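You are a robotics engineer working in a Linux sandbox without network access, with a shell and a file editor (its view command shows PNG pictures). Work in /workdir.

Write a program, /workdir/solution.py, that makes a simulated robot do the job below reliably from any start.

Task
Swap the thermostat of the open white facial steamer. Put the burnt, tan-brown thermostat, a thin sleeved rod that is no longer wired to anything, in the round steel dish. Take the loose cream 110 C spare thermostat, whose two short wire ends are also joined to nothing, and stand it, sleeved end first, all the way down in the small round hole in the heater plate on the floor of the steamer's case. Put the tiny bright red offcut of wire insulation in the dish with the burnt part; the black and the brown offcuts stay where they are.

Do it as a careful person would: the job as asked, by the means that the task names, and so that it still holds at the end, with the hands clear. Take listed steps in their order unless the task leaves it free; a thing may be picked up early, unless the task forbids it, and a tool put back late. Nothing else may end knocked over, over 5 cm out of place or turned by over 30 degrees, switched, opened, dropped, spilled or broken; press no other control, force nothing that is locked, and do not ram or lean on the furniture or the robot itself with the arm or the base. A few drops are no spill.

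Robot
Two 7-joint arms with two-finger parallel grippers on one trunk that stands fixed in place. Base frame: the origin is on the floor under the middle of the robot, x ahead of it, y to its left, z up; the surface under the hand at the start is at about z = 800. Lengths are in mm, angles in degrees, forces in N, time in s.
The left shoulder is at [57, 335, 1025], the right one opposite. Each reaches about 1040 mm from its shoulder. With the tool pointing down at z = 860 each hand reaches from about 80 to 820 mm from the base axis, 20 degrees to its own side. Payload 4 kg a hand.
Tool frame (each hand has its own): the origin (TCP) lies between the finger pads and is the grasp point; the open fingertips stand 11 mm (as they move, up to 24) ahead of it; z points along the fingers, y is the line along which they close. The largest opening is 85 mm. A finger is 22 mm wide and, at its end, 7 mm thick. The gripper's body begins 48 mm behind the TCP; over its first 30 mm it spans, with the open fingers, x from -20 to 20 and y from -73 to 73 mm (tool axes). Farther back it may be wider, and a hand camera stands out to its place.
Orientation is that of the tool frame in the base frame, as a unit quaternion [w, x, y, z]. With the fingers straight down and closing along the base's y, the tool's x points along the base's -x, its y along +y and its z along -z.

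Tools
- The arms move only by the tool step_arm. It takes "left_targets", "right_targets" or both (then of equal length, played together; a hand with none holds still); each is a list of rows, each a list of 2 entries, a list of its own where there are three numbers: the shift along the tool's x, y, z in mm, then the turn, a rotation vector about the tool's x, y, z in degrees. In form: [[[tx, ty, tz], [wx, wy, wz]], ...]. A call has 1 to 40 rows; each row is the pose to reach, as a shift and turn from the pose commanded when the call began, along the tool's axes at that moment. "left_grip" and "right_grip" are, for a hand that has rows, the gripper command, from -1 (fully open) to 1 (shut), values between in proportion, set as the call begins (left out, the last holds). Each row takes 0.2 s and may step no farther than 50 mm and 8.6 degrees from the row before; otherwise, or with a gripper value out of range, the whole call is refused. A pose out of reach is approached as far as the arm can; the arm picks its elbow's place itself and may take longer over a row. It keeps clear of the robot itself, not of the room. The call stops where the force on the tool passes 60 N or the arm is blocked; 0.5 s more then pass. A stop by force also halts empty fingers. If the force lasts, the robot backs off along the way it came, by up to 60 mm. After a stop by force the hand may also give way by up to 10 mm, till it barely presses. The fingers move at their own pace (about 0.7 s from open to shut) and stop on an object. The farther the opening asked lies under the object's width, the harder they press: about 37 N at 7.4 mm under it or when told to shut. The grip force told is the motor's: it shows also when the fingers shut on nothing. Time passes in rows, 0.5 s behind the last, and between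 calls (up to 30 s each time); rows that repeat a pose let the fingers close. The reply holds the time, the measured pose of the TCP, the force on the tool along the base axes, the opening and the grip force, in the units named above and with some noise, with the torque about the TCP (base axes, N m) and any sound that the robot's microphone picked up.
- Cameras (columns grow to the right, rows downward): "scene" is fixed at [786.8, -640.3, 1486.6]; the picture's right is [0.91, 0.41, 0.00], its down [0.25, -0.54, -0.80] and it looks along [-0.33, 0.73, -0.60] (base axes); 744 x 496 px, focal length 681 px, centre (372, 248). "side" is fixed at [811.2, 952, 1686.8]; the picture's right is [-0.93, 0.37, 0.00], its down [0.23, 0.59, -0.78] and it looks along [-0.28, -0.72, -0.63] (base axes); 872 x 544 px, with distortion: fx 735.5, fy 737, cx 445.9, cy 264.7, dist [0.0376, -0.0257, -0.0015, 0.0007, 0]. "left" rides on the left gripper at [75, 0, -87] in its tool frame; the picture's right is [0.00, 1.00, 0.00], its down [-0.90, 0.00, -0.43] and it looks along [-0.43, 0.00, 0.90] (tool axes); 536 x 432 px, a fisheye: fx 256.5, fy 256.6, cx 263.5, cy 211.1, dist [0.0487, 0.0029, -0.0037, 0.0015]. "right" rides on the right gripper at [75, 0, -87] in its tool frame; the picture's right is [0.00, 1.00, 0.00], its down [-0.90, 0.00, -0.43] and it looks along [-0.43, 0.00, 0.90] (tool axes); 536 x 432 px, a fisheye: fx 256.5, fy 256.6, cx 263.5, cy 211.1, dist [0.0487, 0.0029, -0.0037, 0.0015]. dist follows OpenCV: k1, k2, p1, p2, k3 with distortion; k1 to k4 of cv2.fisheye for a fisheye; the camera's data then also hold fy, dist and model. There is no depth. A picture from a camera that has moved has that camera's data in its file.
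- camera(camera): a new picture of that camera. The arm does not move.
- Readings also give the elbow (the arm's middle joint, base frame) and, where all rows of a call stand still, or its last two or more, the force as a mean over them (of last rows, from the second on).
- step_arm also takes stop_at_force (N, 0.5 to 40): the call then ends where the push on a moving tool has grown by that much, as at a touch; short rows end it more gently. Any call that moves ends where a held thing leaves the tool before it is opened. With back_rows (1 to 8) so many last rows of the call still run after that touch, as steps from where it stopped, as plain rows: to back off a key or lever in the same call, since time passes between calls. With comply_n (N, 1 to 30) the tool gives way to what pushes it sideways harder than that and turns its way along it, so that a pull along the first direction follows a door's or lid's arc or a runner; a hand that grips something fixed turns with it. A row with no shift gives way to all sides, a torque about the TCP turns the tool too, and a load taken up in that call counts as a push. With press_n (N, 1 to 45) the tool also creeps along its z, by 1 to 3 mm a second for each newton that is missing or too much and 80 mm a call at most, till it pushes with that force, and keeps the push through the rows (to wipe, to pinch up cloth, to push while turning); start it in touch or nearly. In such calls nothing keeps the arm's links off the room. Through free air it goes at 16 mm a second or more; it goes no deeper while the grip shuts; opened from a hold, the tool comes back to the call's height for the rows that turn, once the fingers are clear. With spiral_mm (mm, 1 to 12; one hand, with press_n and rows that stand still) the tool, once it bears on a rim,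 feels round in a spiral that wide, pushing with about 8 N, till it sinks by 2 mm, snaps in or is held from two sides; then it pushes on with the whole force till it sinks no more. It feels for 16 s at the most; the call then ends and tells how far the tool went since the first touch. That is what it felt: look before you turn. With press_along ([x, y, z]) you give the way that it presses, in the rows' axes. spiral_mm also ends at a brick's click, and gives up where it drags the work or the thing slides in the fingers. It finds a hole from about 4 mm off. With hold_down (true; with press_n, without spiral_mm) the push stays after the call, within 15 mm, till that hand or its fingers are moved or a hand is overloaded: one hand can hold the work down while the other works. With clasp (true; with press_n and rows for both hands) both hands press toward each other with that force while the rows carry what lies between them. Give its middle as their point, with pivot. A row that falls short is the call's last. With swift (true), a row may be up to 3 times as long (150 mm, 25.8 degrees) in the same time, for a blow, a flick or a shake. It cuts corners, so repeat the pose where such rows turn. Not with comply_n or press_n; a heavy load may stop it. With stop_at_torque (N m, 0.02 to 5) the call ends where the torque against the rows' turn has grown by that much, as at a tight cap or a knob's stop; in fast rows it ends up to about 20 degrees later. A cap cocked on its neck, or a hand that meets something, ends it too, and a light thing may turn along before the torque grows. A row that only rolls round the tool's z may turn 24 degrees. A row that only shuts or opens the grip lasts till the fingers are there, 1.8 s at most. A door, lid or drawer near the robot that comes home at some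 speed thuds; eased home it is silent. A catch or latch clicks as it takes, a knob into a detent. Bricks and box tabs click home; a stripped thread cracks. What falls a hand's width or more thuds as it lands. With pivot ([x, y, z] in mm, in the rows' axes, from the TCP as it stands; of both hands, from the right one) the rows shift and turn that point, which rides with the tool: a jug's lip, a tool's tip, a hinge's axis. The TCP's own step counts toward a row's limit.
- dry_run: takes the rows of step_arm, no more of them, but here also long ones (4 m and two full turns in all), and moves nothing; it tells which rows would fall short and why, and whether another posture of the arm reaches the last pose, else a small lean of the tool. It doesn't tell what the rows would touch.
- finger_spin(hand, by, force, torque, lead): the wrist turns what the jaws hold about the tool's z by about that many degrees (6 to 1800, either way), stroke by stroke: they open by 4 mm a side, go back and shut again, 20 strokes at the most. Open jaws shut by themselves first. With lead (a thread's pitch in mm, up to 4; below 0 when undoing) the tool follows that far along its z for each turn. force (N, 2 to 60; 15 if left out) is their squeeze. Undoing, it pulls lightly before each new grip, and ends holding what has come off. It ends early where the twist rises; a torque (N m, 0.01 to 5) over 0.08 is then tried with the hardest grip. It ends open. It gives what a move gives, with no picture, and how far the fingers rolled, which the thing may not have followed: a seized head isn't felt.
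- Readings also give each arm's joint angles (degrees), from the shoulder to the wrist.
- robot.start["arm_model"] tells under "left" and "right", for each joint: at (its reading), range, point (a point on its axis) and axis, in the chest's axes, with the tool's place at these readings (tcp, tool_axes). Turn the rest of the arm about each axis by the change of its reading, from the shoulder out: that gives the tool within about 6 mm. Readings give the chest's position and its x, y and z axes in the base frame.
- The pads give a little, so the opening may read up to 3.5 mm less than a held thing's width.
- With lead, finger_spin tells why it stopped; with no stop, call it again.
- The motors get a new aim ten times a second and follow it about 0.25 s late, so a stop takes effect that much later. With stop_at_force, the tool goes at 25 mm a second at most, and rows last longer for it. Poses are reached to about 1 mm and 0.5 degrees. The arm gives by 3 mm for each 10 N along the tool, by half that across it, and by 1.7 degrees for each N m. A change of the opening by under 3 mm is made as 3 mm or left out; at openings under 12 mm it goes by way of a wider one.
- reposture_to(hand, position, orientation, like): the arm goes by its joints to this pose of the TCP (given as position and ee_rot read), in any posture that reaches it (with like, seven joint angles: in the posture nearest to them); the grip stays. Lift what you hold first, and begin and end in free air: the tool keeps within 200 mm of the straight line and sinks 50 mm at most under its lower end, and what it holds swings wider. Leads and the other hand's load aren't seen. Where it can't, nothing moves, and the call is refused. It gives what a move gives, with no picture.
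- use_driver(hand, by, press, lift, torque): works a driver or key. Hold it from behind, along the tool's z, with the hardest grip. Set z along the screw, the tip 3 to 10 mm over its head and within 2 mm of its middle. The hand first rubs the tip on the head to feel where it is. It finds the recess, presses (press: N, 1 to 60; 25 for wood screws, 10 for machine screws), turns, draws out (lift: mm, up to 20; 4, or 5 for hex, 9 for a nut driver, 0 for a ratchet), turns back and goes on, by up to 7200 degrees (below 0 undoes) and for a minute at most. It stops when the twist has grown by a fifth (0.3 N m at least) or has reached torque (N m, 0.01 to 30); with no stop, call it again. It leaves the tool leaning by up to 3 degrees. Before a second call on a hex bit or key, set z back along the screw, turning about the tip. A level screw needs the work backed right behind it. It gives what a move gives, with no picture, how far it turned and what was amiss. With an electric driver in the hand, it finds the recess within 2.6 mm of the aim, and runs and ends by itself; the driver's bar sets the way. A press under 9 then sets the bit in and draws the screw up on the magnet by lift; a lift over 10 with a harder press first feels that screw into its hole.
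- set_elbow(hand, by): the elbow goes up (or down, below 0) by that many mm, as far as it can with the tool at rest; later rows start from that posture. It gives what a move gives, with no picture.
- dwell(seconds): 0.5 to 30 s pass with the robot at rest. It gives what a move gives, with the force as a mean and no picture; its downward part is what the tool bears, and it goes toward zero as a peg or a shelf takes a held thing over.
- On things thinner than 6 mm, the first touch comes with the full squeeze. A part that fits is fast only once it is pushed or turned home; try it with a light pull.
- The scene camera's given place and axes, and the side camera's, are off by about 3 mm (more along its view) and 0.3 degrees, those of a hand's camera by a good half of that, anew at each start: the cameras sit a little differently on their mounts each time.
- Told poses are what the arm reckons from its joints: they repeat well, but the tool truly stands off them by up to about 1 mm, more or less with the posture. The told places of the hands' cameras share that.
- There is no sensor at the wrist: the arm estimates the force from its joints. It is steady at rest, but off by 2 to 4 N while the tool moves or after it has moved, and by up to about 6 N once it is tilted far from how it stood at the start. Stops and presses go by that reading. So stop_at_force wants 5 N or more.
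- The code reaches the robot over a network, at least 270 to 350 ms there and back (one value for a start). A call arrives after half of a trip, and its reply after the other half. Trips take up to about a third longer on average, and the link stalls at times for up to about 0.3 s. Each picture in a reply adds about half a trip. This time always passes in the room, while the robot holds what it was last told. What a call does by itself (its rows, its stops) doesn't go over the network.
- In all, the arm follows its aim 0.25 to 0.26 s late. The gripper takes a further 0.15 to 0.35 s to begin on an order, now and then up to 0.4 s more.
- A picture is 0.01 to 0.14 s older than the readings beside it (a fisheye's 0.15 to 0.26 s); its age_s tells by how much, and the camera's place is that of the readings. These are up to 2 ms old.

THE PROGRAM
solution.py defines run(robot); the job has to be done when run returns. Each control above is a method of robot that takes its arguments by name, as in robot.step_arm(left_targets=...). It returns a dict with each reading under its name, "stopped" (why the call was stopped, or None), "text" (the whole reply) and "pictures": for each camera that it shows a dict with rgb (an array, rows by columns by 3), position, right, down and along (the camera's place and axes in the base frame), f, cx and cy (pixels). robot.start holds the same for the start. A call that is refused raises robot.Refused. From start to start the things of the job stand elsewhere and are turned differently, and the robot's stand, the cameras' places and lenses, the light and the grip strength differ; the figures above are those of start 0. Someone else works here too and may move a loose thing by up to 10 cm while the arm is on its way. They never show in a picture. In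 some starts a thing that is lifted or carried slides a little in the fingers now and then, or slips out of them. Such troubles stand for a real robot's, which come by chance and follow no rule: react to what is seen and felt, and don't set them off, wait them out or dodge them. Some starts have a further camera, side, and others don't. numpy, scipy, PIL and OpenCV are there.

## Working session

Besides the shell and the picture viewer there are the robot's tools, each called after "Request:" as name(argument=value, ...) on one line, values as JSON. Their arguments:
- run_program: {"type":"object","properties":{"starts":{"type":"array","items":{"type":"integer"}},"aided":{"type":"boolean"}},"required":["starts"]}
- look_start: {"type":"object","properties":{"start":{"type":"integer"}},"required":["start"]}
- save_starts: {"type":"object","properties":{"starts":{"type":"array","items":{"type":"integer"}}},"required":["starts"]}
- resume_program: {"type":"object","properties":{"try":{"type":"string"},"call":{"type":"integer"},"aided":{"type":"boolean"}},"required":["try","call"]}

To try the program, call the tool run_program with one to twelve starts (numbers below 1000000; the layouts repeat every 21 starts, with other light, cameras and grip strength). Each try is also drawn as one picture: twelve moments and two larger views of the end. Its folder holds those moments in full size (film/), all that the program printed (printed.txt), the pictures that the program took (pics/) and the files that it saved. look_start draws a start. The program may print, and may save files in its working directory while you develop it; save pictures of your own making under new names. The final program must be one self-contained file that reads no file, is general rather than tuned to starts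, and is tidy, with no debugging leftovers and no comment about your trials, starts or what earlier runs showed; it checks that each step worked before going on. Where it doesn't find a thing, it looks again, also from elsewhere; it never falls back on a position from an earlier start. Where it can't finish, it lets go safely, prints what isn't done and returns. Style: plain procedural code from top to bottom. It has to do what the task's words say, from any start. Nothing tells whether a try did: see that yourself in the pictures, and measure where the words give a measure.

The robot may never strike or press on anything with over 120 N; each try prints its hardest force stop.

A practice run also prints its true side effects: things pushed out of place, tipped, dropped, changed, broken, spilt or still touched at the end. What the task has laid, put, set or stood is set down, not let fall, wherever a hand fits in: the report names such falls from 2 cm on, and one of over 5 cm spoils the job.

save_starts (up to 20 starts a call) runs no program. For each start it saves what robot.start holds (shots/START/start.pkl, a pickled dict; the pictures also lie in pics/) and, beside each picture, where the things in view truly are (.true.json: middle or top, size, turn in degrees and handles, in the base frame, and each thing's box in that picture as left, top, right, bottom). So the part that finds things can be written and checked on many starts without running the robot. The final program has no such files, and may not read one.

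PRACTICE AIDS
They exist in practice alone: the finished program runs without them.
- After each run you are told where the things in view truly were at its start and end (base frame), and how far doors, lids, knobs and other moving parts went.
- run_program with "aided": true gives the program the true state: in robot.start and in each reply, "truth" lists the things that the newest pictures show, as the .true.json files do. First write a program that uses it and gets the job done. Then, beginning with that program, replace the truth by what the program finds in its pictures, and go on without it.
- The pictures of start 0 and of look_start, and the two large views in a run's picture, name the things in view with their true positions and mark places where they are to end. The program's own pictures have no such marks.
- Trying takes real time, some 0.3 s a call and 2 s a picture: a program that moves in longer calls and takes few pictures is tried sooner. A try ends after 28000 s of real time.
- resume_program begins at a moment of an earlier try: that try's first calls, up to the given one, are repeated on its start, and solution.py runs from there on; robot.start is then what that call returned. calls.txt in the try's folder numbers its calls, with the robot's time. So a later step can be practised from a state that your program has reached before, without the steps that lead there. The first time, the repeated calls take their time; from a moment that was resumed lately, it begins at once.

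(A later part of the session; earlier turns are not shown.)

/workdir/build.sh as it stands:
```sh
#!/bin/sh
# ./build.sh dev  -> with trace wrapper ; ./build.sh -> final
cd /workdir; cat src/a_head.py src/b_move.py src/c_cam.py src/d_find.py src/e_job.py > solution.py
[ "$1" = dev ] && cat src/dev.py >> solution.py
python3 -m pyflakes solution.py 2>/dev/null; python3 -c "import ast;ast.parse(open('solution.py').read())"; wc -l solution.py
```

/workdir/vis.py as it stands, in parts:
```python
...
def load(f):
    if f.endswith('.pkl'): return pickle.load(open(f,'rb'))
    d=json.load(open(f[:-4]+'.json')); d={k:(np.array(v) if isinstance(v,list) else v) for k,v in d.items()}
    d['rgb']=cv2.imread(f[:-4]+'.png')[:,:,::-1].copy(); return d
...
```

Request:
run_program(starts=[790136,745684], aided=true)

```text
start 790136: the program ran to its end; ended at 166 s after 74 calls; force stops 0; side effects: none; picture: runs/025_start790136/film.png
truly, at the start (base frame, mm): burnt thermostat middle [769.0, 170.0, 809.0], turned -90.0 degrees; steel parts dish middle [365.0, 365.0, 821.0], turned -24.0 degrees; spare thermostat middle [480.0, -231.0, 804.0], turned 0.0 degrees; heater hole top [723.0, -90.0, 819.0], turned -90.0 degrees; insulation offcut middle [500.0, -100.0, 802.0], turned -90.0 degrees; heat knob middle [595.0, -124.0, 889.0], turned to 35.0 degrees (shut -35.0, open 35.0); steamer power switch middle [592.0, -69.0, 884.0], turned to -25.0 degrees (shut -25.0, open 25.0); arm set screw middle [691.0, -142.0, 886.0], turned to 0.0 degrees (shut 0.0, open 540.0); wired thermostat middle [646.0, -132.0, 844.0], turned 177.0 degrees; thermostat lead middle [664.0, -104.0, 861.0]; white switch lead middle [655.0, -37.0, 900.0]; steam nozzle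 middle [695.0, -350.0, 870.0], turned to -0.0 degrees (shut 0.0, open 90.0); red wire splice middle [705.0, -98.0, 882.0], turned 106.0 degrees; thermostat lead middle [649.0, -80.0, 842.0]; facial steamer middle [695.0, -108.0, 875.0], turned -90.0 degrees; rear strap screw middle [719.0, -148.0, 860.0], turned to 0.0 degrees (shut 0.0, open 540.0)
truly, at the end (base frame, mm): burnt thermostat middle [360.0, 384.0, 818.0], turned -90.0 degrees; steel parts dish middle [365.0, 365.0, 821.0], turned -24.0 degrees; spare thermostat middle [722.0, -90.0, 850.0], turned 10.0 degrees; heater hole top [723.0, -90.0, 819.0], turned -90.0 degrees; insulation offcut middle [366.0, 343.0, 816.0], turned -90.0 degrees; fuse test button middle [644.0, 580.0, 831.0], slid to -0.0 (shut 0.0, open 2.0); steamer cord middle [593.0, 391.0, 807.0]; pliers middle [609.0, -618.0, 808.0], turned -15.0 degrees; insulation offcut middle [645.0, -495.0, 802.0], turned 110.0 degrees; steam nozzle middle [695.0, -350.0, 870.0], turned to 0.0 degrees (shut 0.0, open 90.0); fuse tester middle [680.0, 580.0, 818.0], turned -90.0 degrees; blackened fuse middle [670.0, 370.0, 803.0], turned -11.0 degrees; steamer plug middle [786.0, 435.0, 818.0], turned -90.0 degrees; insulating tape middle [715.0, -710.0, 809.0], turned -20.0 degrees; insulating tape middle [700.0, 235.0, 814.0], turned 50.0 degrees; heat knob middle [595.0, -124.0, 889.0], turned to 35.0 degrees (shut -35.0, open 35.0)
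truly, parts that move: heat knob turns from -35 (shut) to 35 (open) degrees: 35 at the start, 35 to 35 on the way, 35 at the end; steamer power switch turns from -25 (shut) to 25 (open) degrees: -25 at the start, -25 to -25 on the way, -25 at the end; arm set screw turns from 0 (shut) to 540 (open) degrees: 0 at the start, 0 to 0 on the way, 0 at the end; steam nozzle turns from 0 (shut) to 90 (open) degrees: -0 at the start, -0 to -0 on the way, 0 at the end; rear strap screw turns from 0 (shut) to 540 (open) degrees: 0 at the start, 0 to 0 on the way, 0 at the end; fuse test button slides from 0 (shut) to 2 (open) mm: -0 at the start, -0 to -0 on the way, -0 at the end
Done: burnt thermostat and red offcut in the dish, spare in the hole.

start 745684: the program ran to its end; ended at 165 s after 72 calls; force stops 0; side effects: offcut was dropped, not set down; insulation offcut was let fall 6 cm into its place; picture: runs/025_start745684/film.png
truly, at the start (base frame, mm): burnt thermostat middle [719.0, 220.0, 809.0], turned -90.0 degrees; steel parts dish middle [332.0, 370.0, 821.0], turned -137.0 degrees; spare thermostat middle [430.0, -181.0, 804.0], turned 0.0 degrees; insulation offcut middle [450.0, -50.0, 802.0], turned -90.0 degrees; heat knob middle [545.0, -74.0, 889.0], turned to 35.0 degrees (shut -35.0, open 35.0); steamer power switch middle [542.0, -19.0, 884.0], turned to -25.0 degrees (shut -25.0, open 25.0); wired thermostat middle [596.0, -82.0, 844.0], turned 177.0 degrees; white switch lead middle [605.0, 13.0, 900.0]; thermostat lead middle [614.0, -54.0, 861.0]; red wire splice middle [655.0, -48.0, 882.0], turned 106.0 degrees; thermostat lead middle [599.0, -30.0, 842.0]; red wire middle [646.0, -10.0, 884.0]; facial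 steamer middle [645.0, -58.0, 875.0], turned -90.0 degrees; white lamp lead middle [619.0, 26.0, 881.0]; steam nozzle middle [645.0, -300.0, 870.0], turned to -0.0 degrees (shut 0.0, open 90.0); brown wire middle [619.0, 5.0, 851.0]
truly, at the end (base frame, mm): burnt thermostat middle [327.0, 387.0, 818.0], turned -90.0 degrees; steel parts dish middle [332.0, 370.0, 821.0], turned -137.0 degrees; spare thermostat middle [673.0, -41.0, 850.0], turned 10.0 degrees; insulation offcut middle [338.0, 290.0, 802.0], turned -15.0 degrees; steamer cord middle [543.0, 441.0, 807.0]; pliers middle [559.0, -568.0, 808.0], turned -15.0 degrees; fuse test button middle [594.0, 630.0, 831.0], slid to -0.0 (shut 0.0, open 2.0); insulation offcut middle [595.0, -445.0, 802.0], turned 110.0 degrees; blackened fuse middle [620.0, 420.0, 803.0], turned -11.0 degrees; fuse tester middle [630.0, 630.0, 818.0], turned -90.0 degrees; steam nozzle middle [645.0, -300.0, 870.0], turned to 0.0 degrees (shut 0.0, open 90.0); insulating tape middle [665.0, -660.0, 809.0], turned -20.0 degrees; steamer plug middle [736.0, 485.0, 818.0], turned -90.0 degrees; insulation offcut middle [715.0, 390.0, 802.0], turned 75.0 degrees; insulating tape middle [650.0, 285.0, 814.0], turned 50.0 degrees; outlet breaker middle [827.0, 556.0, 846.0], turned to 25.0 degrees (shut -25.0, open 25.0)
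truly, parts that move: heat knob turns from -35 (shut) to 35 (open) degrees: 35 at the start, 35 to 35 on the way, 35 at the end; steamer power switch turns from -25 (shut) to 25 (open) degrees: -25 at the start, -25 to -25 on the way, -25 at the end; steam nozzle turns from 0 (shut) to 90 (open) degrees: -0 at the start, -0 to -0 on the way, 0 at the end; arm set screw turns from 0 (shut) to 540 (open) degrees: 0 at the start, 0 to 0 on the way, 0 at the end; fuse test button slides from 0 (shut) to 2 (open) mm: -0 at the start, -0 to -0 on the way, -0 at the end; rear strap screw turns from 0 (shut) to 540 (open) degrees: 0 at the start, 0 to 0 on the way, 0 at the end; nose plate screw turns from 0 (shut) to 540 (open) degrees: 0 at the start, 0 to 0 on the way, 0 at the end; corner plate screw turns from 0 (shut) to 540 (open) degrees: 0 at the start, 0 to 0 on the way, 0 at the end
Stopped: the red offcut lies out of reach. Not done: put the red offcut in the dish; see that the burnt thermostat is still in the dish.
```

```bash
cd /workdir; sed -n '/^\[58\]/,$p' runs/025_start745684/trace.txt | cut -c1-230; echo; sed -n '/^\[14\]/,/^\[20\]/p' runs/025_start790136/trace.txt | cut -c1-150;  sed -n '/^\[60\]/,$p' runs/025_start790136/trace.txt | cut -c1-150
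```

```text
[58] t=131.9 travel<take<put_in_dish L[450.3, -42.5, 883.2] o=30.1 Fz=0.7 
[59] cam#13 left look<take<put_in_dish
    > spot red offcut = ([447.6, -51.0, 803.5],[-1.0, 0.0, 0.0])
[60] t=135.5 move<lower<pinch L[448.2, -51.4, 838.2] o=30.1 Fz=0.0 
[61] t=138.5 move<lower<pinch L[448.1, -50.9, 824.1] o=30.1 Fz=0.9 ['TOUCH']
    > lower left = True
[62] t=140.1 set_jaws<pinch<take L[448.4, -51.1, 824.9] o=16.1 Fz=3.1 
[63] t=141.6 move<lift<pinch L[448.2, -51.5, 881.8] o=16.1 Fz=-0.5 
    > pinch left = True
[64] t=144.6 travel<carry_to_dish<put_in_dish L[336.5, 354.2, 883.7] o=11.9 Fz=0.8 ['stopped in row 11 (left hand): the held thing left the tool; the commanded pose is now the']
    > carry_to_dish left = False
[65] t=148.5 travel<look_at<inspect L[258.0, 347.3, 990.9] o=24.1 Fz=1.0 
[66] cam#14 left look<look_at<inspect
    > fit_outline = ([331.5, 367.9, 2.0],0.94)
    > spot red offcut = None
[67] t=152.9 travel<look_at<inspect R[359.4, -114.9, 973.8] o=24.1 Fz=-1.9 
[68] cam#15 right look<look_at<inspect
    > fit_outline = ([341.9, 323.3, -1.0],0.14)
    > spot red offcut = None
[69] t=157.0 travel<look_at<inspect L[308.3, 246.6, 974.3] o=24.1 Fz=-0.5 
[70] cam#16 left look<look_at<inspect
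    > fit_outline = ([332.4, 368.5, 2.3],0.92)
    > spot red offcut = ([336.4, 288.5, 816.0],[0.3, 1.0, 0.0])
[71] t=161.7 go_home L[469.8, 500.7, 1061.0] o=24.1 Fz=-0.9 
[72] t=164.7 go_home R[469.1, -501.2, 1059.8] o=24.1 Fz=0.0 

[14] t=41.8 travel<carry_to_dish<put_in_dish L[334.9, 386.1, 882.6] o=6.7 Fz=-0.6 
[15] cam#4 left look<carry_to_dish<put_in_dish
    TRUTH in left burnt thermostat [-7.8, 0.2, 20.7] -90.0 90
    > fit_outline = ([368.4, 363.4, -0.8],0.7)
[16] t=45.2 move<lower<set_down L[366.0, 383.2, 851.8] o=6.7 Fz=1.2 
[17] t=48.0 move<lower<set_down L[365.3, 383.9, 839.3] o=6.7 Fz=0.3 ['TOUCH']
    > lower left = True
[18] t=49.8 set_jaws<set_down<carry_to_dish L[365.2, 383.9, 839.3] o=23.9 Fz=0.3 
[19] t=51.2 move<lift<set_down L[365.6, 383.9, 883.4] o=23.9 Fz=0.3 
[20] cam#5 left look<carry_to_dish<put_in_dish
[60] t=138.2 move<lower<pinch L[499.7, -98.9, 838.9] o=30.0 Fz=0.5 
[61] t=141.2 move<lower<pinch L[499.5, -100.1, 823.6] o=30.0 Fz=1.8 ['TOUCH']
    > lower left = True
[62] t=142.7 set_jaws<pinch<take L[499.5, -100.0, 824.4] o=16.0 Fz=2.0 
[63] t=144.2 move<lift<pinch L[498.6, -100.2, 882.9] o=16.0 Fz=-2.2 
    > pinch left = True
[64] t=147.6 travel<carry_to_dish<put_in_dish L[369.8, 368.7, 881.3] o=16.0 Fz=-0.2 
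[65] cam#14 left look<carry_to_dish<put_in_dish
    TRUTH in left burnt thermostat [-15.6, 9.7, 63.3] -90.0 90
    TRUTH in left insulation offcut [-0.4, -0.2, 22.3] -90.0 90
    > fit_outline = ([364.5, 362.9, -0.7],0.72)
[66] t=151.0 move<lower<set_down L[366.3, 342.7, 851.0] o=16.0 Fz=0.4 
[67] t=153.6 move<lower<set_down L[366.4, 342.8, 838.3] o=16.0 Fz=0.4 ['TOUCH']
    > lower left = True
[68] t=155.4 set_jaws<set_down<carry_to_dish L[366.5, 342.9, 838.3] o=23.9 Fz=0.0 
[69] t=156.8 move<lift<set_down L[366.5, 342.8, 882.9] o=24.4 Fz=-1.4 
[70] cam#15 left look<carry_to_dish<put_in_dish
    > spot red offcut = ([365.2, 344.7, 816.0],[-1.0, -0.0, 0.0])
    > carry_to_dish left = True
[71] t=161.2 travel<look_at<inspect L[289.4, 370.5, 990.7] o=23.9 Fz=-1.0 
[72] cam#16 left look<look_at<inspect
    > fit_outline = ([366.0, 367.2, -1.2],0.82)
    > spot burnt thermostat = ([369.3, 383.3, 818.0],[-1.0, 0.0, 0.0])
[73] t=165.1 go_home L[470.6, 498.9, 1059.0] o=23.9 Fz=-0.2 
[74] t=166.3 go_home R[470.0, -499.5, 1060.2] o=23.9 Fz=0.3 
```

```bash
cd /workdir && grep "TRUTH in" runs/025_start745684/trace.txt; python3 - <<'E'
import pickle,glob
for d in sorted(glob.glob('runs/020_*')+glob.glob('runs/025_*')+glob.glob('runs/016_*')):
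    L=pickle.load(open(d+'/log.pkl','rb'))['log']; o=[]
    for e in L:
        r=e['reading']; h=e['camera']
        if 'carry_to_dish' in e['who'] and r[h+'_opening']<20: o.append((h[0],r[h+'_opening'],r[h+'_gripper_force']))
    print(d[5:],o)
E
grep -h "TRUTH in.*offcut" runs/02[1-5]*/trace.txt runs/01[89]*/trace.txt | cut -c14-80
```

```text
    TRUTH in left burnt thermostat [-5.8, -0.3, 22.0] -90.0 90
    TRUTH in left spare thermostat [16.6, -1.2, 20.4] 0.0 45
    TRUTH in right spare thermostat [-3.6, 0.4, 42.4] 10.0 0
    TRUTH in right spare thermostat [-4.3, 0.4, 42.2] 10.0 0
016_start121 [('l', 6.4, 32.9), ('l', 16.0, 19.5)]
016_start19 [('l', 6.8, 31.8), ('r', 16.0, 19.3)]
016_start20 [('l', 6.4, 43.8), ('l', 6.4, 44.4), ('r', 16.0, 17.4)]
016_start222 [('l', 7.1, 26.0), ('r', 16.0, 16.4)]
016_start323 [('l', 6.8, 25.3), ('r', 15.9, 16.1)]
016_start424 [('l', 6.9, 21.3), ('l', 6.9, 21.6), ('l', 6.9, 21.2)]
016_start525 [('l', 7.2, 30.7), ('r', 15.9, 18.4)]
016_start626 [('l', 6.7, 31.7), ('r', 16.0, 19.3)]
020_start106385 [('l', 6.7, 23.2), ('r', 16.0, 17.9)]
020_start217496 [('l', 6.8, 28.4), ('r', 16.1, 17.5)]
020_start328507 [('l', 6.8, 40.5), ('l', 16.1, 20.0)]
020_start40117 [('l', 6.8, 31.4), ('r', 16.0, 19.9)]
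020_start439618 [('l', 6.8, 20.9), ('l', 16.0, 20.0)]
020_start52230 [('l', 6.8, 33.4), ('l', 16.1, 20.0)]
020_start540729 [('l', 6.9, 41.0), ('r', 16.0, 20.6)]
020_start63841 [('l', 6.5, 37.1), ('r', 16.1, 17.8)]
020_start651830 [('l', 6.8, 32.5), ('l', 15.9, 20.4)]
020_start77452 [('l', 6.6, 27.7), ('l', 16.0, 17.2)]
020_start81963 [('l', 6.8, 37.1), ('r', 16.0, 18.1)]
020_start95274 [('l', 6.6, 44.1), ('r', 16.0, 21.8)]
025_start745684 [('l', 6.6, 24.1)]
025_start790136 [('l', 6.7, 22.9), ('l', 16.0, 18.4)]
right insulation offcut [-1.6, 0.9, 22.8] -90.0 90
right insulation offcut [-3.5, -1.0, 22.6] -90.0 90
left insulation offcut [2.0, -0.3, 22.7] -90.0 90
left insulation offcut [0.1, -0.2, 23.2] -89.0 90
right insulation offcut [-0.1, 0.1, 22.1] -90.0 90
left insulation offcut [1.7, -0.3, 23.0] -90.0 90
right insulation offcut [-4.4, -0.4, 22.9] -90.0 90
left insulation offcut [-2.3, 0.4, 22.5] -128.0 90
left insulation offcut [-0.4, -0.2, 22.3] -90.0 90
left insulation offcut [-0.7, 0.1, 23.0] -90.0 90
right insulation offcut [-2.4, 0.1, 22.5] -90.0 90
left insulation offcut [6.5, -0.6, 23.8] -170.0 90
right insulation offcut [-3.9, -0.4, 21.9] -90.0 90
right insulation offcut [1.2, -0.3, 23.4] -90.0 90
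right insulation offcut [0.5, 0.8, 23.8] -90.0 90
right insulation offcut [-0.1, 0.5, 22.9] -90.0 90
left insulation offcut [-1.2, 0.4, 23.0] -96.0 90
```

```bash
cd /workdir
cat > solution.py <<'E'
def run(robot):
    print([l[:230] for l in robot.start["text"].split("\n") if not l.startswith(("right", "chest", "left_joint", "left_elbow", "left joints"))])
E
```

```text
(no output)
```

Request:
resume_program(try="024_start790136", call=67)

```text
start 790136: the program ran to its end; ended at 153 s after 0 calls; force stops 1, the hardest at 60 N; side effects: offcut is still touched; picture: runs/026_start790136/film.png
truly, at the start (base frame, mm): burnt thermostat middle [769.0, 170.0, 809.0], turned -90.0 degrees; steel parts dish middle [365.0, 365.0, 821.0], turned -24.0 degrees; spare thermostat middle [480.0, -231.0, 804.0], turned 0.0 degrees; heater hole top [723.0, -90.0, 819.0], turned -90.0 degrees; insulation offcut middle [500.0, -100.0, 802.0], turned -90.0 degrees; heat knob middle [595.0, -124.0, 889.0], turned to 35.0 degrees (shut -35.0, open 35.0); steamer power switch middle [592.0, -69.0, 884.0], turned to -25.0 degrees (shut -25.0, open 25.0); arm set screw middle [691.0, -142.0, 886.0], turned to 0.0 degrees (shut 0.0, open 540.0); wired thermostat middle [646.0, -132.0, 844.0], turned 177.0 degrees; thermostat lead middle [664.0, -104.0, 861.0]; white switch lead middle [655.0, -37.0, 900.0]; steam nozzle middle [695.0, -350.0, 870.0], turned to -0.0 degrees (shut 0.0, open 90.0); red wire splice middle [705.0, -98.0, 882.0], turned 106.0 degrees; thermostat lead middle [649.0, -80.0, 842.0]; facial steamer middle [695.0, -108.0, 875.0], turned -90.0 degrees; rear strap screw middle [719.0, -148.0, 860.0], turned to 0.0 degrees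 (shut 0.0, open 540.0)
truly, at the end (base frame, mm): burnt thermostat middle [361.0, 384.0, 818.0], turned -90.0 degrees; steel parts dish middle [365.0, 365.0, 821.0], turned -24.0 degrees; spare thermostat middle [723.0, -91.0, 850.0], turned 10.0 degrees; heater hole top [723.0, -90.0, 819.0], turned -90.0 degrees; steamer cord middle [593.0, 391.0, 807.0]; pliers middle [609.0, -618.0, 808.0], turned -15.0 degrees; blackened fuse middle [670.0, 370.0, 803.0], turned -11.0 degrees; insulation offcut middle [645.0, -495.0, 802.0], turned 110.0 degrees; steam nozzle middle [695.0, -350.0, 870.0], turned to 0.0 degrees (shut 0.0, open 90.0); insulating tape middle [700.0, 235.0, 814.0], turned 50.0 degrees; fuse test button middle [644.0, 580.0, 831.0], slid to -0.0 (shut 0.0, open 2.0); fuse tester middle [680.0, 580.0, 818.0], turned -90.0 degrees; insulating tape middle [715.0, -710.0, 809.0], turned -20.0 degrees; steamer plug middle [786.0, 435.0, 818.0], turned -90.0 degrees; heat knob middle [595.0, -124.0, 889.0], turned to 35.0 degrees (shut -35.0, open 35.0)
truly, parts that move: heat knob turns from -35 (shut) to 35 (open) degrees: 35 at the start, 35 to 35 on the way, 35 at the end; steamer power switch turns from -25 (shut) to 25 (open) degrees: -25 at the start, -25 to -25 on the way, -25 at the end; arm set screw turns from 0 (shut) to 540 (open) degrees: 0 at the start, 0 to 0 on the way, 0 at the end; steam nozzle turns from 0 (shut) to 90 (open) degrees: -0 at the start, -0 to -0 on the way, 0 at the end; rear strap screw turns from 0 (shut) to 540 (open) degrees: 0 at the start, 0 to 0 on the way, 0 at the end; fuse test button slides from 0 (shut) to 2 (open) mm: -0 at the start, -0 to -0 on the way, -0 at the end; corner plate screw turns from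 0 (shut) to 540 (open) degrees: 0 at the start, 0 to 0 on the way, 0 at the end
['time: 152.4', 'left_position: [363.5, 342.9, 841.0]', 'left_ee_rot: [-0.001, 0.708, -0.706, 0.002]', 'left_ft_force: [-1.9, 0.1, 5.7]', 'left_torque: [0.1, -0.16, -0.06]', 'left_opening: 8.8', 'left_gripper_force: 0.1', 'stops so far: 1, the hardest at 60 N', 'stopped in row 9 (left hand): the force on the tool passed its limit at 60 N (the readings are from after the stop); the commanded pose is now the measured one']
```

```bash
cd /workdir && ./build.sh && wc -l solution.py && cmp solution.py final_v1.py && echo same && cat build.sh && ls
```

```text
1157 solution.py
1157 solution.py
same
#!/bin/sh
# ./build.sh dev  -> with trace wrapper ; ./build.sh -> final
cd /workdir; cat src/a_head.py src/b_move.py src/c_cam.py src/d_find.py src/e_job.py > solution.py
[ "$1" = dev ] && cat src/dev.py >> solution.py
python3 -m pyflakes solution.py 2>/dev/null; python3 -c "import ast;ast.parse(open('solution.py').read())"; wc -l solution.py
base.py
body.py
build.sh
ds.py
exp1.py
exp2.py
fb.py
final_v1.py
kin.py
mont.py
off.py
pics
runs
shots
solution.py
src
start0
summ.py
t1.py
t10.py
t11.py
t12.py
t13.py
t14.py
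t2.py
t3.py
t4.py
t5.py
t6.py
t7.py
t8.py
t9.py
tr.py
v
v1_dev.py
v2_dev.py
vis.py
```

```bash
cd /workdir && cat src/a_head.py src/b_move.py src/c_cam.py
```

```text
"""Swap the thermostat of the facial steamer.

The hand cameras find the steamer, the dish and the loose things. The burnt thermostat goes into
the dish. The spare is picked up lying, passed to the other hand by its wire ends, so that it
hangs, and felt down into the hole. The red offcut goes into the dish last.

Lengths are in mm, angles in degrees, places in the base frame.
"""
from itertools import cycle

import cv2
import numpy as np
from scipy.ndimage import map_coordinates
from scipy.optimize import minimize
from scipy.signal import fftconvolve
from scipy.spatial.transform import Rotation

UP = np.array([0.0, 0.0, 1.0])
SIDE = {"left": 1.0, "right": -1.0}
TABLE = 800.0
GROUND = 2.0  # over the table: things lie on the bare bench or on a thin mat
CARRY = 59.0  # over the table: clear of the small clutter and of the dish

# The hand, in its tool frame.
FINGERTIP = 24.0
CAMERA_AT = np.array([75.0, 0.0, -87.0])
CAMERA_TILT = 25.55
JAWS_READY = 24.0
JAWS_ASKEW = (44.0, 1.8)  # wide enough to straddle a thing that turns as they close
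HAND_BULK = np.array(
    [(x, y, z) for z, xs, ys in (
        (22, (-11, 11), (-19, 0, 19)), (-15, (-14, 14), (-36, 0, 36)),
        (-42, (-20, 20), (-52, 0, 52)), (-68, (-20, 20), (-68, -34, 0, 34, 68)),
        (-86, (-56, -28, 66, 90), (-20, 20)), (-112, (-56, 98), (-20, 20)),
        (-140, (-40, 0, 40, 78), (-46, 0, 46)), (-190, (-45, 45), (-45, 45)),
        (-250, (-45, 45), (-45, 45)))
     for x in xs for y in ys], float)

# The steamer, in its own frame: x runs from the control panel to the far wall, y to the round end.
RIM_HALF = [(0, -109), (80, -109), (86, -107), (87.5, -101), (56.5, 70), (51, 84), (41, 96),
            (28, 104), (14, 108.5), (0, 110)]
RIM = np.array(RIM_HALF + [(-x, y) for x, y in RIM_HALF[-2:0:-1]], float)
RIM_HEIGHT = 145.0
PANEL = np.array([(-110, -45), (-50, -45), (-50, 62), (-110, 62)], float)
NOZZLE = np.array([(-22, -290), (22, -290), (22, -105), (-22, -105)], float)
HOLE_AT = np.array([28.0, 17.0])
PAST_SPLICE = np.array([9.0, 5.0])  # from the hole, away from the wire splice that hangs over it
SIGHTING = ((-1, 9), (3, 14), (-4, 12), (8, 13))  # from the hole; the splice is not behind the rod
HOLE_HEIGHT, HOLE_DEPTH, HOLE_RADIUS = 52.0, 33.0, 5.0

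DISH_RADIUS, DISH_HEIGHT, DISH_FLOOR = 74.0, 42.0, 14.5

# A thermostat from its tip: a metal cap, then the sleeve, then two wire ends.
CAP, SLEEVE, ROD_RADIUS = 6.5, 34.0, 3.5
PROTRUSION = 50.0  # of a thermostat that is held by its wire ends, past the fingertips
INSERT_LEAN = 15.0

# The loose things. `tint` weighs the logarithms of red, green and blue so that the thing stands
# out by one of the `levels`; `warm` and `yellow` bound its log(red / blue) and log(green / blue).
# The fingers come down at the first of the openings `jaws` and close to the second. The offcut
# is so thin that they would ride over its side, so the hand is turned to take it by its ends.
BURNT = dict(name="burnt thermostat", length=37, width=7, jaws=(JAWS_READY, 0), turned=0,
             tint=(0, 1, -1), levels=(0.06, 0.1, 0.17, 0.27), warm=(0.235, 0.6), yellow=(0.1, 0.36))
SPARE = dict(name="spare thermostat", length=37, width=7, jaws=(JAWS_READY, 0), turned=0,
             tint=(0, 1, 0), levels=(0.3, 0.5, 0.7, 0.95), warm=(-0.2, 0.235), yellow=(0.06, 0.22))
OFFCUT = dict(name="red offcut", length=16, width=3, jaws=(30, 12), turned=90,
              tint=(1, 0, -1), levels=(0.2, 0.32, 0.5, 0.7), warm=(0.88, 3), yellow=(-0.16, 0.025))
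OFFCUT_ON_STEEL = dict(OFFCUT, warm=(0.4, 3), yellow=(-0.16, 0.08))  # the dish's shine pales it

# Where the fingers come down, in turn: ahead of a thing's middle (in its lengths) and to the side.
SIDESTEPS = ((0, 0), (0, 0), (0.5, 6), (0.5, -6), (-0.5, 6), (-0.5, -6))

# Pairs of poses for looking over the bench: x, y to each side, height over the table, lean.
SURVEY = ((580, 220, 290, 25), (400, 230, 300, 0), (590, 400, 260, 25), (470, 150, 240, 15),
          (400, 450, 260, 0))

state = {}


class Unfinished(Exception):
    """A step that could not be done."""


# ---------------------------------------------------------------- geometry

def unit(v):
    return np.asarray(v, float) / np.linalg.norm(v)


def level(azimuth):
    """The level unit vector with this azimuth."""
    return np.array([np.cos(np.radians(azimuth)), np.sin(np.radians(azimuth)), 0.0])


def azimuth_of(v):
    return float(np.degrees(np.arctan2(v[1], v[0])))


def wrap(angle):
    return (angle + 180.0) % 360.0 - 180.0


def turn(vector):
    return Rotation.from_rotvec(vector, degrees=True).as_matrix()


def turn_between(a, b):
    """The rotation vector of the shortest turn from direction a to direction b."""
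    axis = np.cross(a, b)
    sine = np.linalg.norm(axis)
    return axis / max(sine, 1e-9) * np.degrees(np.arctan2(sine, np.dot(a, b)))


def frame(heading, lean=0.0, toward=None):
    """Tool axes: the camera's side faces `heading`, the fingers lean from plumb `toward`."""
    upright = np.column_stack([level(heading), level(heading - 90), -UP])
    return turn(lean * level((heading if toward is None else toward) - 90)) @ upright


def on_steamer(xy):
    """Base coordinates of points given in the steamer's frame."""
    x, y, yaw = state["steamer"]
    return np.asarray(xy, float) @ turn(yaw * UP)[:2, :2].T + (x, y)


# ---------------------------------------------------------------- reach and clearance

def measure_arms(start):
    chest, axes = np.array(start["chest position"]), np.array(start["chest axes"])
    for hand, model in start["arm_model"].items():
        joints = np.array(model["point"])
        state[hand].update(
            shoulder=chest + np.array([*joints[0, :2], joints[1, 2]]) @ axes,
            upper=np.linalg.norm(joints[3] - joints[1]),
            fore=np.linalg.norm(joints[5] - joints[3]),
            wrist=np.linalg.norm(np.array(model["tcp"]) - joints[5]),
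            roll_sign=-1.0 if np.dot(model["axis"][6], model["tool_axes"][2]) > 0 else 1.0)


def to_wrist(hand, position, axes):
    return position - state[hand]["wrist"] * axes[:, 2] - state[hand]["shoulder"]


def swing_and_heading(hand, position, axes, roll=0.0):
    """Splits tool axes into a lean and a heading, the latter unwound as the last joint is."""
    swing = turn_between(-UP, axes[:, 2])
    near = azimuth_of(to_wrist(hand, position, axes)) + roll
    return swing, near + wrap(azimuth_of(turn(-swing) @ axes[:, 0]) - near)


def reaches(hand, position, axes):
    """Whether the arm holds this pose with all its joints well off their ends."""
    upper, fore = state[hand]["upper"], state[hand]["fore"]
    span = to_wrist(hand, position, axes)
    length, bearing = np.linalg.norm(span), azimuth_of(span)
    if not 275 < length < upper + fore - 8:
        return False
    slope = np.arcsin(span[2] / length) - np.arccos(
        (fore ** 2 + length ** 2 - upper ** 2) / (2 * fore * length))
    forearm = np.cos(slope) * level(bearing) + np.sin(slope) * UP
    heading = swing_and_heading(hand, position, axes)[1]
    return forearm @ axes[:, 2] > np.cos(np.radians(110)) and abs(heading - bearing) < 155


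def outside(points, outline):
    """How far each point lies outside a convex outline, seen from above."""
    edges = np.roll(outline, -1, 0) - outline
    normals = edges[:, ::-1] * (1, -1) / np.linalg.norm(edges, axis=1)[:, None]
    return (points[:, :2] @ normals.T - (outline * normals).sum(1)).max(1)


def hanging(hand):
    """The points, in the tool's frame, at which the held thing sticks out past the fingers."""
    return state[hand]["hanging"] if holding(hand) else []


def clearance(hand, position, axes, with_dish=True):
    """The least gap between the hand, with what it holds, and the steamer or the dish."""
    points = position + np.vstack([HAND_BULK, *hanging(hand)]) @ axes.T
    height = points[:, 2] - TABLE
    gaps = [np.full(len(points), 100.0)]
    if "steamer" in state:
        taper = np.clip(RIM_HEIGHT - 15 - height, 0, 100) * 0.15
        gaps += [np.maximum(outside(points, on_steamer(RIM)) + taper, height - RIM_HEIGHT),
                 np.maximum(outside(points, on_steamer(PANEL)), np.abs(height - 88) - 36),
                 np.maximum(outside(points, on_steamer(NOZZLE)), np.abs(height - 85) - 45)]
    if with_dish and "dish" in state:
        radius = np.linalg.norm(points[:, :2] - state["dish"], axis=1)
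        gaps.append(np.maximum(radius - DISH_RADIUS, height - DISH_HEIGHT))
    return np.min(gaps)


def leaned_to_reach(hand, position, axes):
    """The given axes, leaned along the arm by as little as brings the position within reach."""
    across = level(azimuth_of(position - state[hand]["shoulder"]) - 90)
    for lean in sorted(range(-30, 56, 3), key=abs):
        if reaches(hand, position, turn(lean * across) @ axes):
            return turn(lean * across) @ axes
    return None


# ---------------------------------------------------------------- moving

def other(hand):
    return "left" if hand == "right" else "right"


def pose(hand):
    w, x, y, z = state["reading"][hand + "_ee_rot"]
    return (np.array(state["reading"][hand + "_position"], float),
            Rotation.from_quat([x, y, z, w]).as_matrix())


def opening(hand):
    return state["reading"][hand + "_opening"]


def holding(hand):
    """Whether something keeps the jaws from closing as far as they were asked to."""
    return state[hand]["asked"] + 0.7 < opening(hand) < 20


def command(**arguments):
    """One step_arm call; tells whether it ran to its end."""
    state["reading"] = state["robot"].step_arm(**arguments)
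    return not state["reading"]["stopped"]


def ask_jaws(hand, width):
    """The step_arm argument that drives the jaws to an opening."""
    state[hand]["asked"] = width
    return {hand + "_grip": 1 - 2 * width / 85}


def still(hand, rows=1):
    return {hand + "_targets": [[[0, 0, 0], [0, 0, 0]]] * rows}


def set_jaws(hand, width):
    command(**still(hand), **ask_jaws(hand, width))


def line(hand, start, goal, step=42.0, roll=0.0):
    """Evenly spaced poses after start up to goal, turning the way that the wrist can."""
    swing0, heading0 = swing_and_heading(hand, *start, roll)
    swing1, heading1 = swing_and_heading(hand, *goal)
    angle = np.linalg.norm(swing1 - swing0) + abs(heading1 - heading0)
    count = int(np.ceil(max(np.linalg.norm(goal[0] - start[0]) / step, angle / 7.8, 1)))
    return [(start[0] + t * (goal[0] - start[0]),
             turn(swing0 + t * (swing1 - swing0)) @ frame(heading0 + t * (heading1 - heading0)))
            for t in np.arange(1, count + 1) / count]


def path(hand, goals, step=42.0):
    """The poses from where the hand is through all goals."""
    start, poses = pose(hand), []
    roll = state[hand]["roll_sign"] * state["reading"][hand + "_joint angles"][6]
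    for goal in goals:
        poses += line(hand, start, goal, step, roll)
        start, roll = goal, 0.0
    return poses


def play(paths, jaws=None, touch=None):
    """Runs a path for one hand or for both; tells whether nothing stopped it."""
    count = max(len(poses) for poses in paths.values()) + 1
    chunk = int(np.ceil(count / np.ceil(count / 21)))
    for first in range(0, count, chunk):
        arguments = {} if touch is None else {"stop_at_force": touch}
        for hand, poses in paths.items():
            position, axes = pose(hand)
            padded = poses + poses[-1:] * (count - len(poses))
            arguments[hand + "_targets"] = [
                [(axes.T @ (p - position)).tolist(),
                 Rotation.from_matrix(axes.T @ r).as_rotvec(degrees=True).tolist()]
                for p, r in padded[first:first + chunk]]
            if jaws is not None:
                arguments.update(ask_jaws(hand, jaws))
        if not command(**arguments):
            return False
        for hand, poses in paths.items():
            if not arrived(hand, *poses[min(first + chunk, len(poses)) - 1]):
                settle(hand)
                return False
    return True


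def reposture(hand, position, axes, like):
    """Takes the arm by its joints to a pose, in the posture nearest to the angles `like`."""
    x, y, z, w = Rotation.from_matrix(axes).as_quat().tolist()
    try:
        state["reading"] = state["robot"].reposture_to(
            hand=hand, position=position.tolist(), orientation=[w, x, y, z], like=list(like))
    except state["robot"].Refused:
        pass


def settle(hand):
    """Makes the pose that the hand has reached the commanded one again."""
    reposture(hand, *pose(hand), state["reading"][hand + "_joint angles"])


def unwind(hand, position, axes):
    """Goes to a pose in free air with the elbow up and the joints far from their ends."""
    bearing = azimuth_of(to_wrist(hand, position, axes))
    roll = state[hand]["roll_sign"] * (swing_and_heading(hand, position, axes)[1] - bearing)
    reposture(hand, position, axes, [-SIDE[hand] * bearing, 20, 0, 85, 0, 70, roll])


def arrived(hand, position, axes):
    now, now_axes = pose(hand)
    return (np.linalg.norm(now - position) < 12
            and Rotation.from_matrix(now_axes.T @ axes).magnitude() < np.radians(5))


def move(hand, position, axes, step=42.0, jaws=None, touch=None):
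    """Moves straight to a pose; tells whether the hand got there."""
    return play({hand: path(hand, [(position, axes)], step)}, jaws, touch)


def shift(hand, by, step=42.0, touch=None):
    position, axes = pose(hand)
    return move(hand, position + by, axes, step, touch=touch)


def raised(hand, position, axes, height):
    """The pose above this one with fingertips and load at least that high over the table."""
    hang = max([FINGERTIP] + [-(axes @ point)[2] for point in hanging(hand)])
    above = np.array([*position[:2], max(position[2], TABLE + height + hang)])
    leaned = leaned_to_reach(hand, above, axes)
    return above, axes if leaned is None else leaned


def route(hand, position, axes):
    """The lowest way to a pose that passes over the clutter and clears steamer and dish."""
    ends = min(clearance(hand, *pose(hand)), clearance(hand, position, axes))
    for height in (CARRY, 100, 140, 175, 215):
        lifted, over = raised(hand, *pose(hand), height), raised(hand, position, axes, height)
        goals = [lifted] if lifted[0][2] > pose(hand)[0][2] + 2 else []
        goals += [over] if over[0][2] > position[2] + 2 else []
        goals.append((position, axes))
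        if min(clearance(hand, *p) for p in path(hand, goals, 15)) > min(16, ends - 3):
            break
    return path(hand, goals)


def make_room(hand, position, axes):
    """Sends the other hand home if it is near the way of this one."""
    near, near_axes = pose(other(hand))
    body = np.array([near - d * near_axes[:, 2] for d in (0, 150, 300)])
    for p, r in path(hand, [(position, axes)]):
        if min(np.linalg.norm(body - (p - d * r[:, 2]), axis=1).min() for d in (0, 150, 300)) < 260:
            go_home(other(hand))
            return


def travel(hand, position, axes, jaws=None):
    """Goes to a pose by a free way; tells whether the hand got there."""
    make_room(hand, position, axes)
    if not play({hand: route(hand, position, axes)}, jaws) and not state["reading"]["stopped"]:
        if move(hand, *raised(hand, *pose(hand), 230)):
            unwind(hand, *pose(hand))
            play({hand: route(hand, position, axes)}, jaws)
    return arrived(hand, position, axes)


def go_home(hand):
    play({hand: route(hand, np.array([470.0, 500.0 * SIDE[hand], TABLE + 260]), frame(0))})


# ---------------------------------------------------------------- cameras

def prepared(picture, hand):
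    """A hand camera's picture, white-balanced on its dark grey parts, with the tool's pose."""
    rgb = np.asarray(picture["rgb"], np.float32)
    if "white" not in state[hand]:
        grey = rgb[(rgb.max(2) < 120) & (rgb.min(2) > 20)]
        state[hand]["white"] = np.median(grey / grey[:, 1:2], axis=0)
    axes = np.array([picture["right"], picture["down"], picture["along"]], float)
    sine, cosine = np.sin(np.radians(CAMERA_TILT)), np.cos(np.radians(CAMERA_TILT))
    tool = axes.T @ np.array([[0, 1, 0], [-cosine, 0, -sine], [-sine, 0, cosine]])
    position = np.array(picture["position"], float)
    return dict(picture, rgb=rgb / state[hand]["white"], white=state[hand]["white"], axes=axes,
                position=position, tool=tool, tcp=position - tool @ CAMERA_AT, jaws=opening(hand))


def look(hand):
    return prepared(state["robot"].camera(camera=hand)["pictures"][hand], hand)


def project(view, points):
    """The pixels of points in a fisheye picture."""
    x, y, z = np.moveaxis((points - view["position"]) @ view["axes"].T, -1, 0)
    radius = np.hypot(x, y) + 1e-9
    angle = np.arctan2(radius, z)
    scale = angle * np.polyval([*view["dist"][::-1], 1], np.minimum(angle, 1.4) ** 2) / radius
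    return view["cx"] + view["f"] * x * scale, view["cy"] + view["fy"] * y * scale


def colours(view, points):
    """The picture's colours at a grid of points."""
    u, v = project(view, points)
    return np.maximum(cv2.remap(view["rgb"], u.astype(np.float32), v.astype(np.float32),
                                cv2.INTER_CUBIC, borderMode=cv2.BORDER_REPLICATE), 0)


def in_sight(view, points):
    """Which points lie in the picture and are not hidden by the camera's own hand."""
    u, v = project(view, points)
    height, width = view["rgb"].shape[:2]
    inside = ((u > 3) & (u < width - 4) & (v > 3) & (v < height - 4)
              & (np.hypot(u - view["cx"], v - view["cy"]) < 1.08 * view["f"]))
    sight = (points - view["position"]) @ view["tool"]
    at_fingers = (12 - CAMERA_AT[0]) / np.minimum(sight[..., 0], -1e-6)
    aside = np.abs(sight[..., 1]) * at_fingers
    ahead = CAMERA_AT[2] + sight[..., 2] * at_fingers
    beyond = ahead > 26 - 0.8 * np.maximum(aside - view["jaws"] / 2 - 18, 0)
    between = (aside < 0.33 * view["jaws"]) & (ahead > -22)
    return inside & (beyond | between)


def grid(centre, first, second, halves, grain):
    """Points on a plane; rows run along `first` and columns along `second`."""
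    rows, columns = (grain * np.arange(-int(h / grain), int(h / grain) + 1) for h in halves)
    return centre + rows[:, None, None] * first + columns[None, :, None] * second


def level_grid(centre, height, half, grain):
    return grid(np.array([*centre[:2], TABLE + height]), level(0), level(90), (half, half), grain)


def view_pose(hand, target, swing=0.0):
    """A pose in reach from which the hand's camera has the target well ahead of the fingers."""
    heading = azimuth_of(target - state[hand]["shoulder"]) + swing
    for distance in (290, 330, 380, 440):
        for lean in (20, 10, 30, 0, 40, -10, -20):
            axes = frame(heading, lean)
            position = target - distance * frame(heading, lean - 6)[:, 2] - axes @ CAMERA_AT
            if (position[2] > TABLE + 140 and reaches(hand, position, axes)
                    and clearance(hand, position, axes) > 20):
                return position, axes
    return None


def look_at(hand, target, swing=0.0):
    """Goes to see a place from above; None where the hand cannot."""
    goal = view_pose(hand, np.array([*target[:2], TABLE]), swing)
    if goal is None or not travel(hand, *goal, jaws=None if holding(hand) else JAWS_READY):
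        return None
    return look(hand)
```

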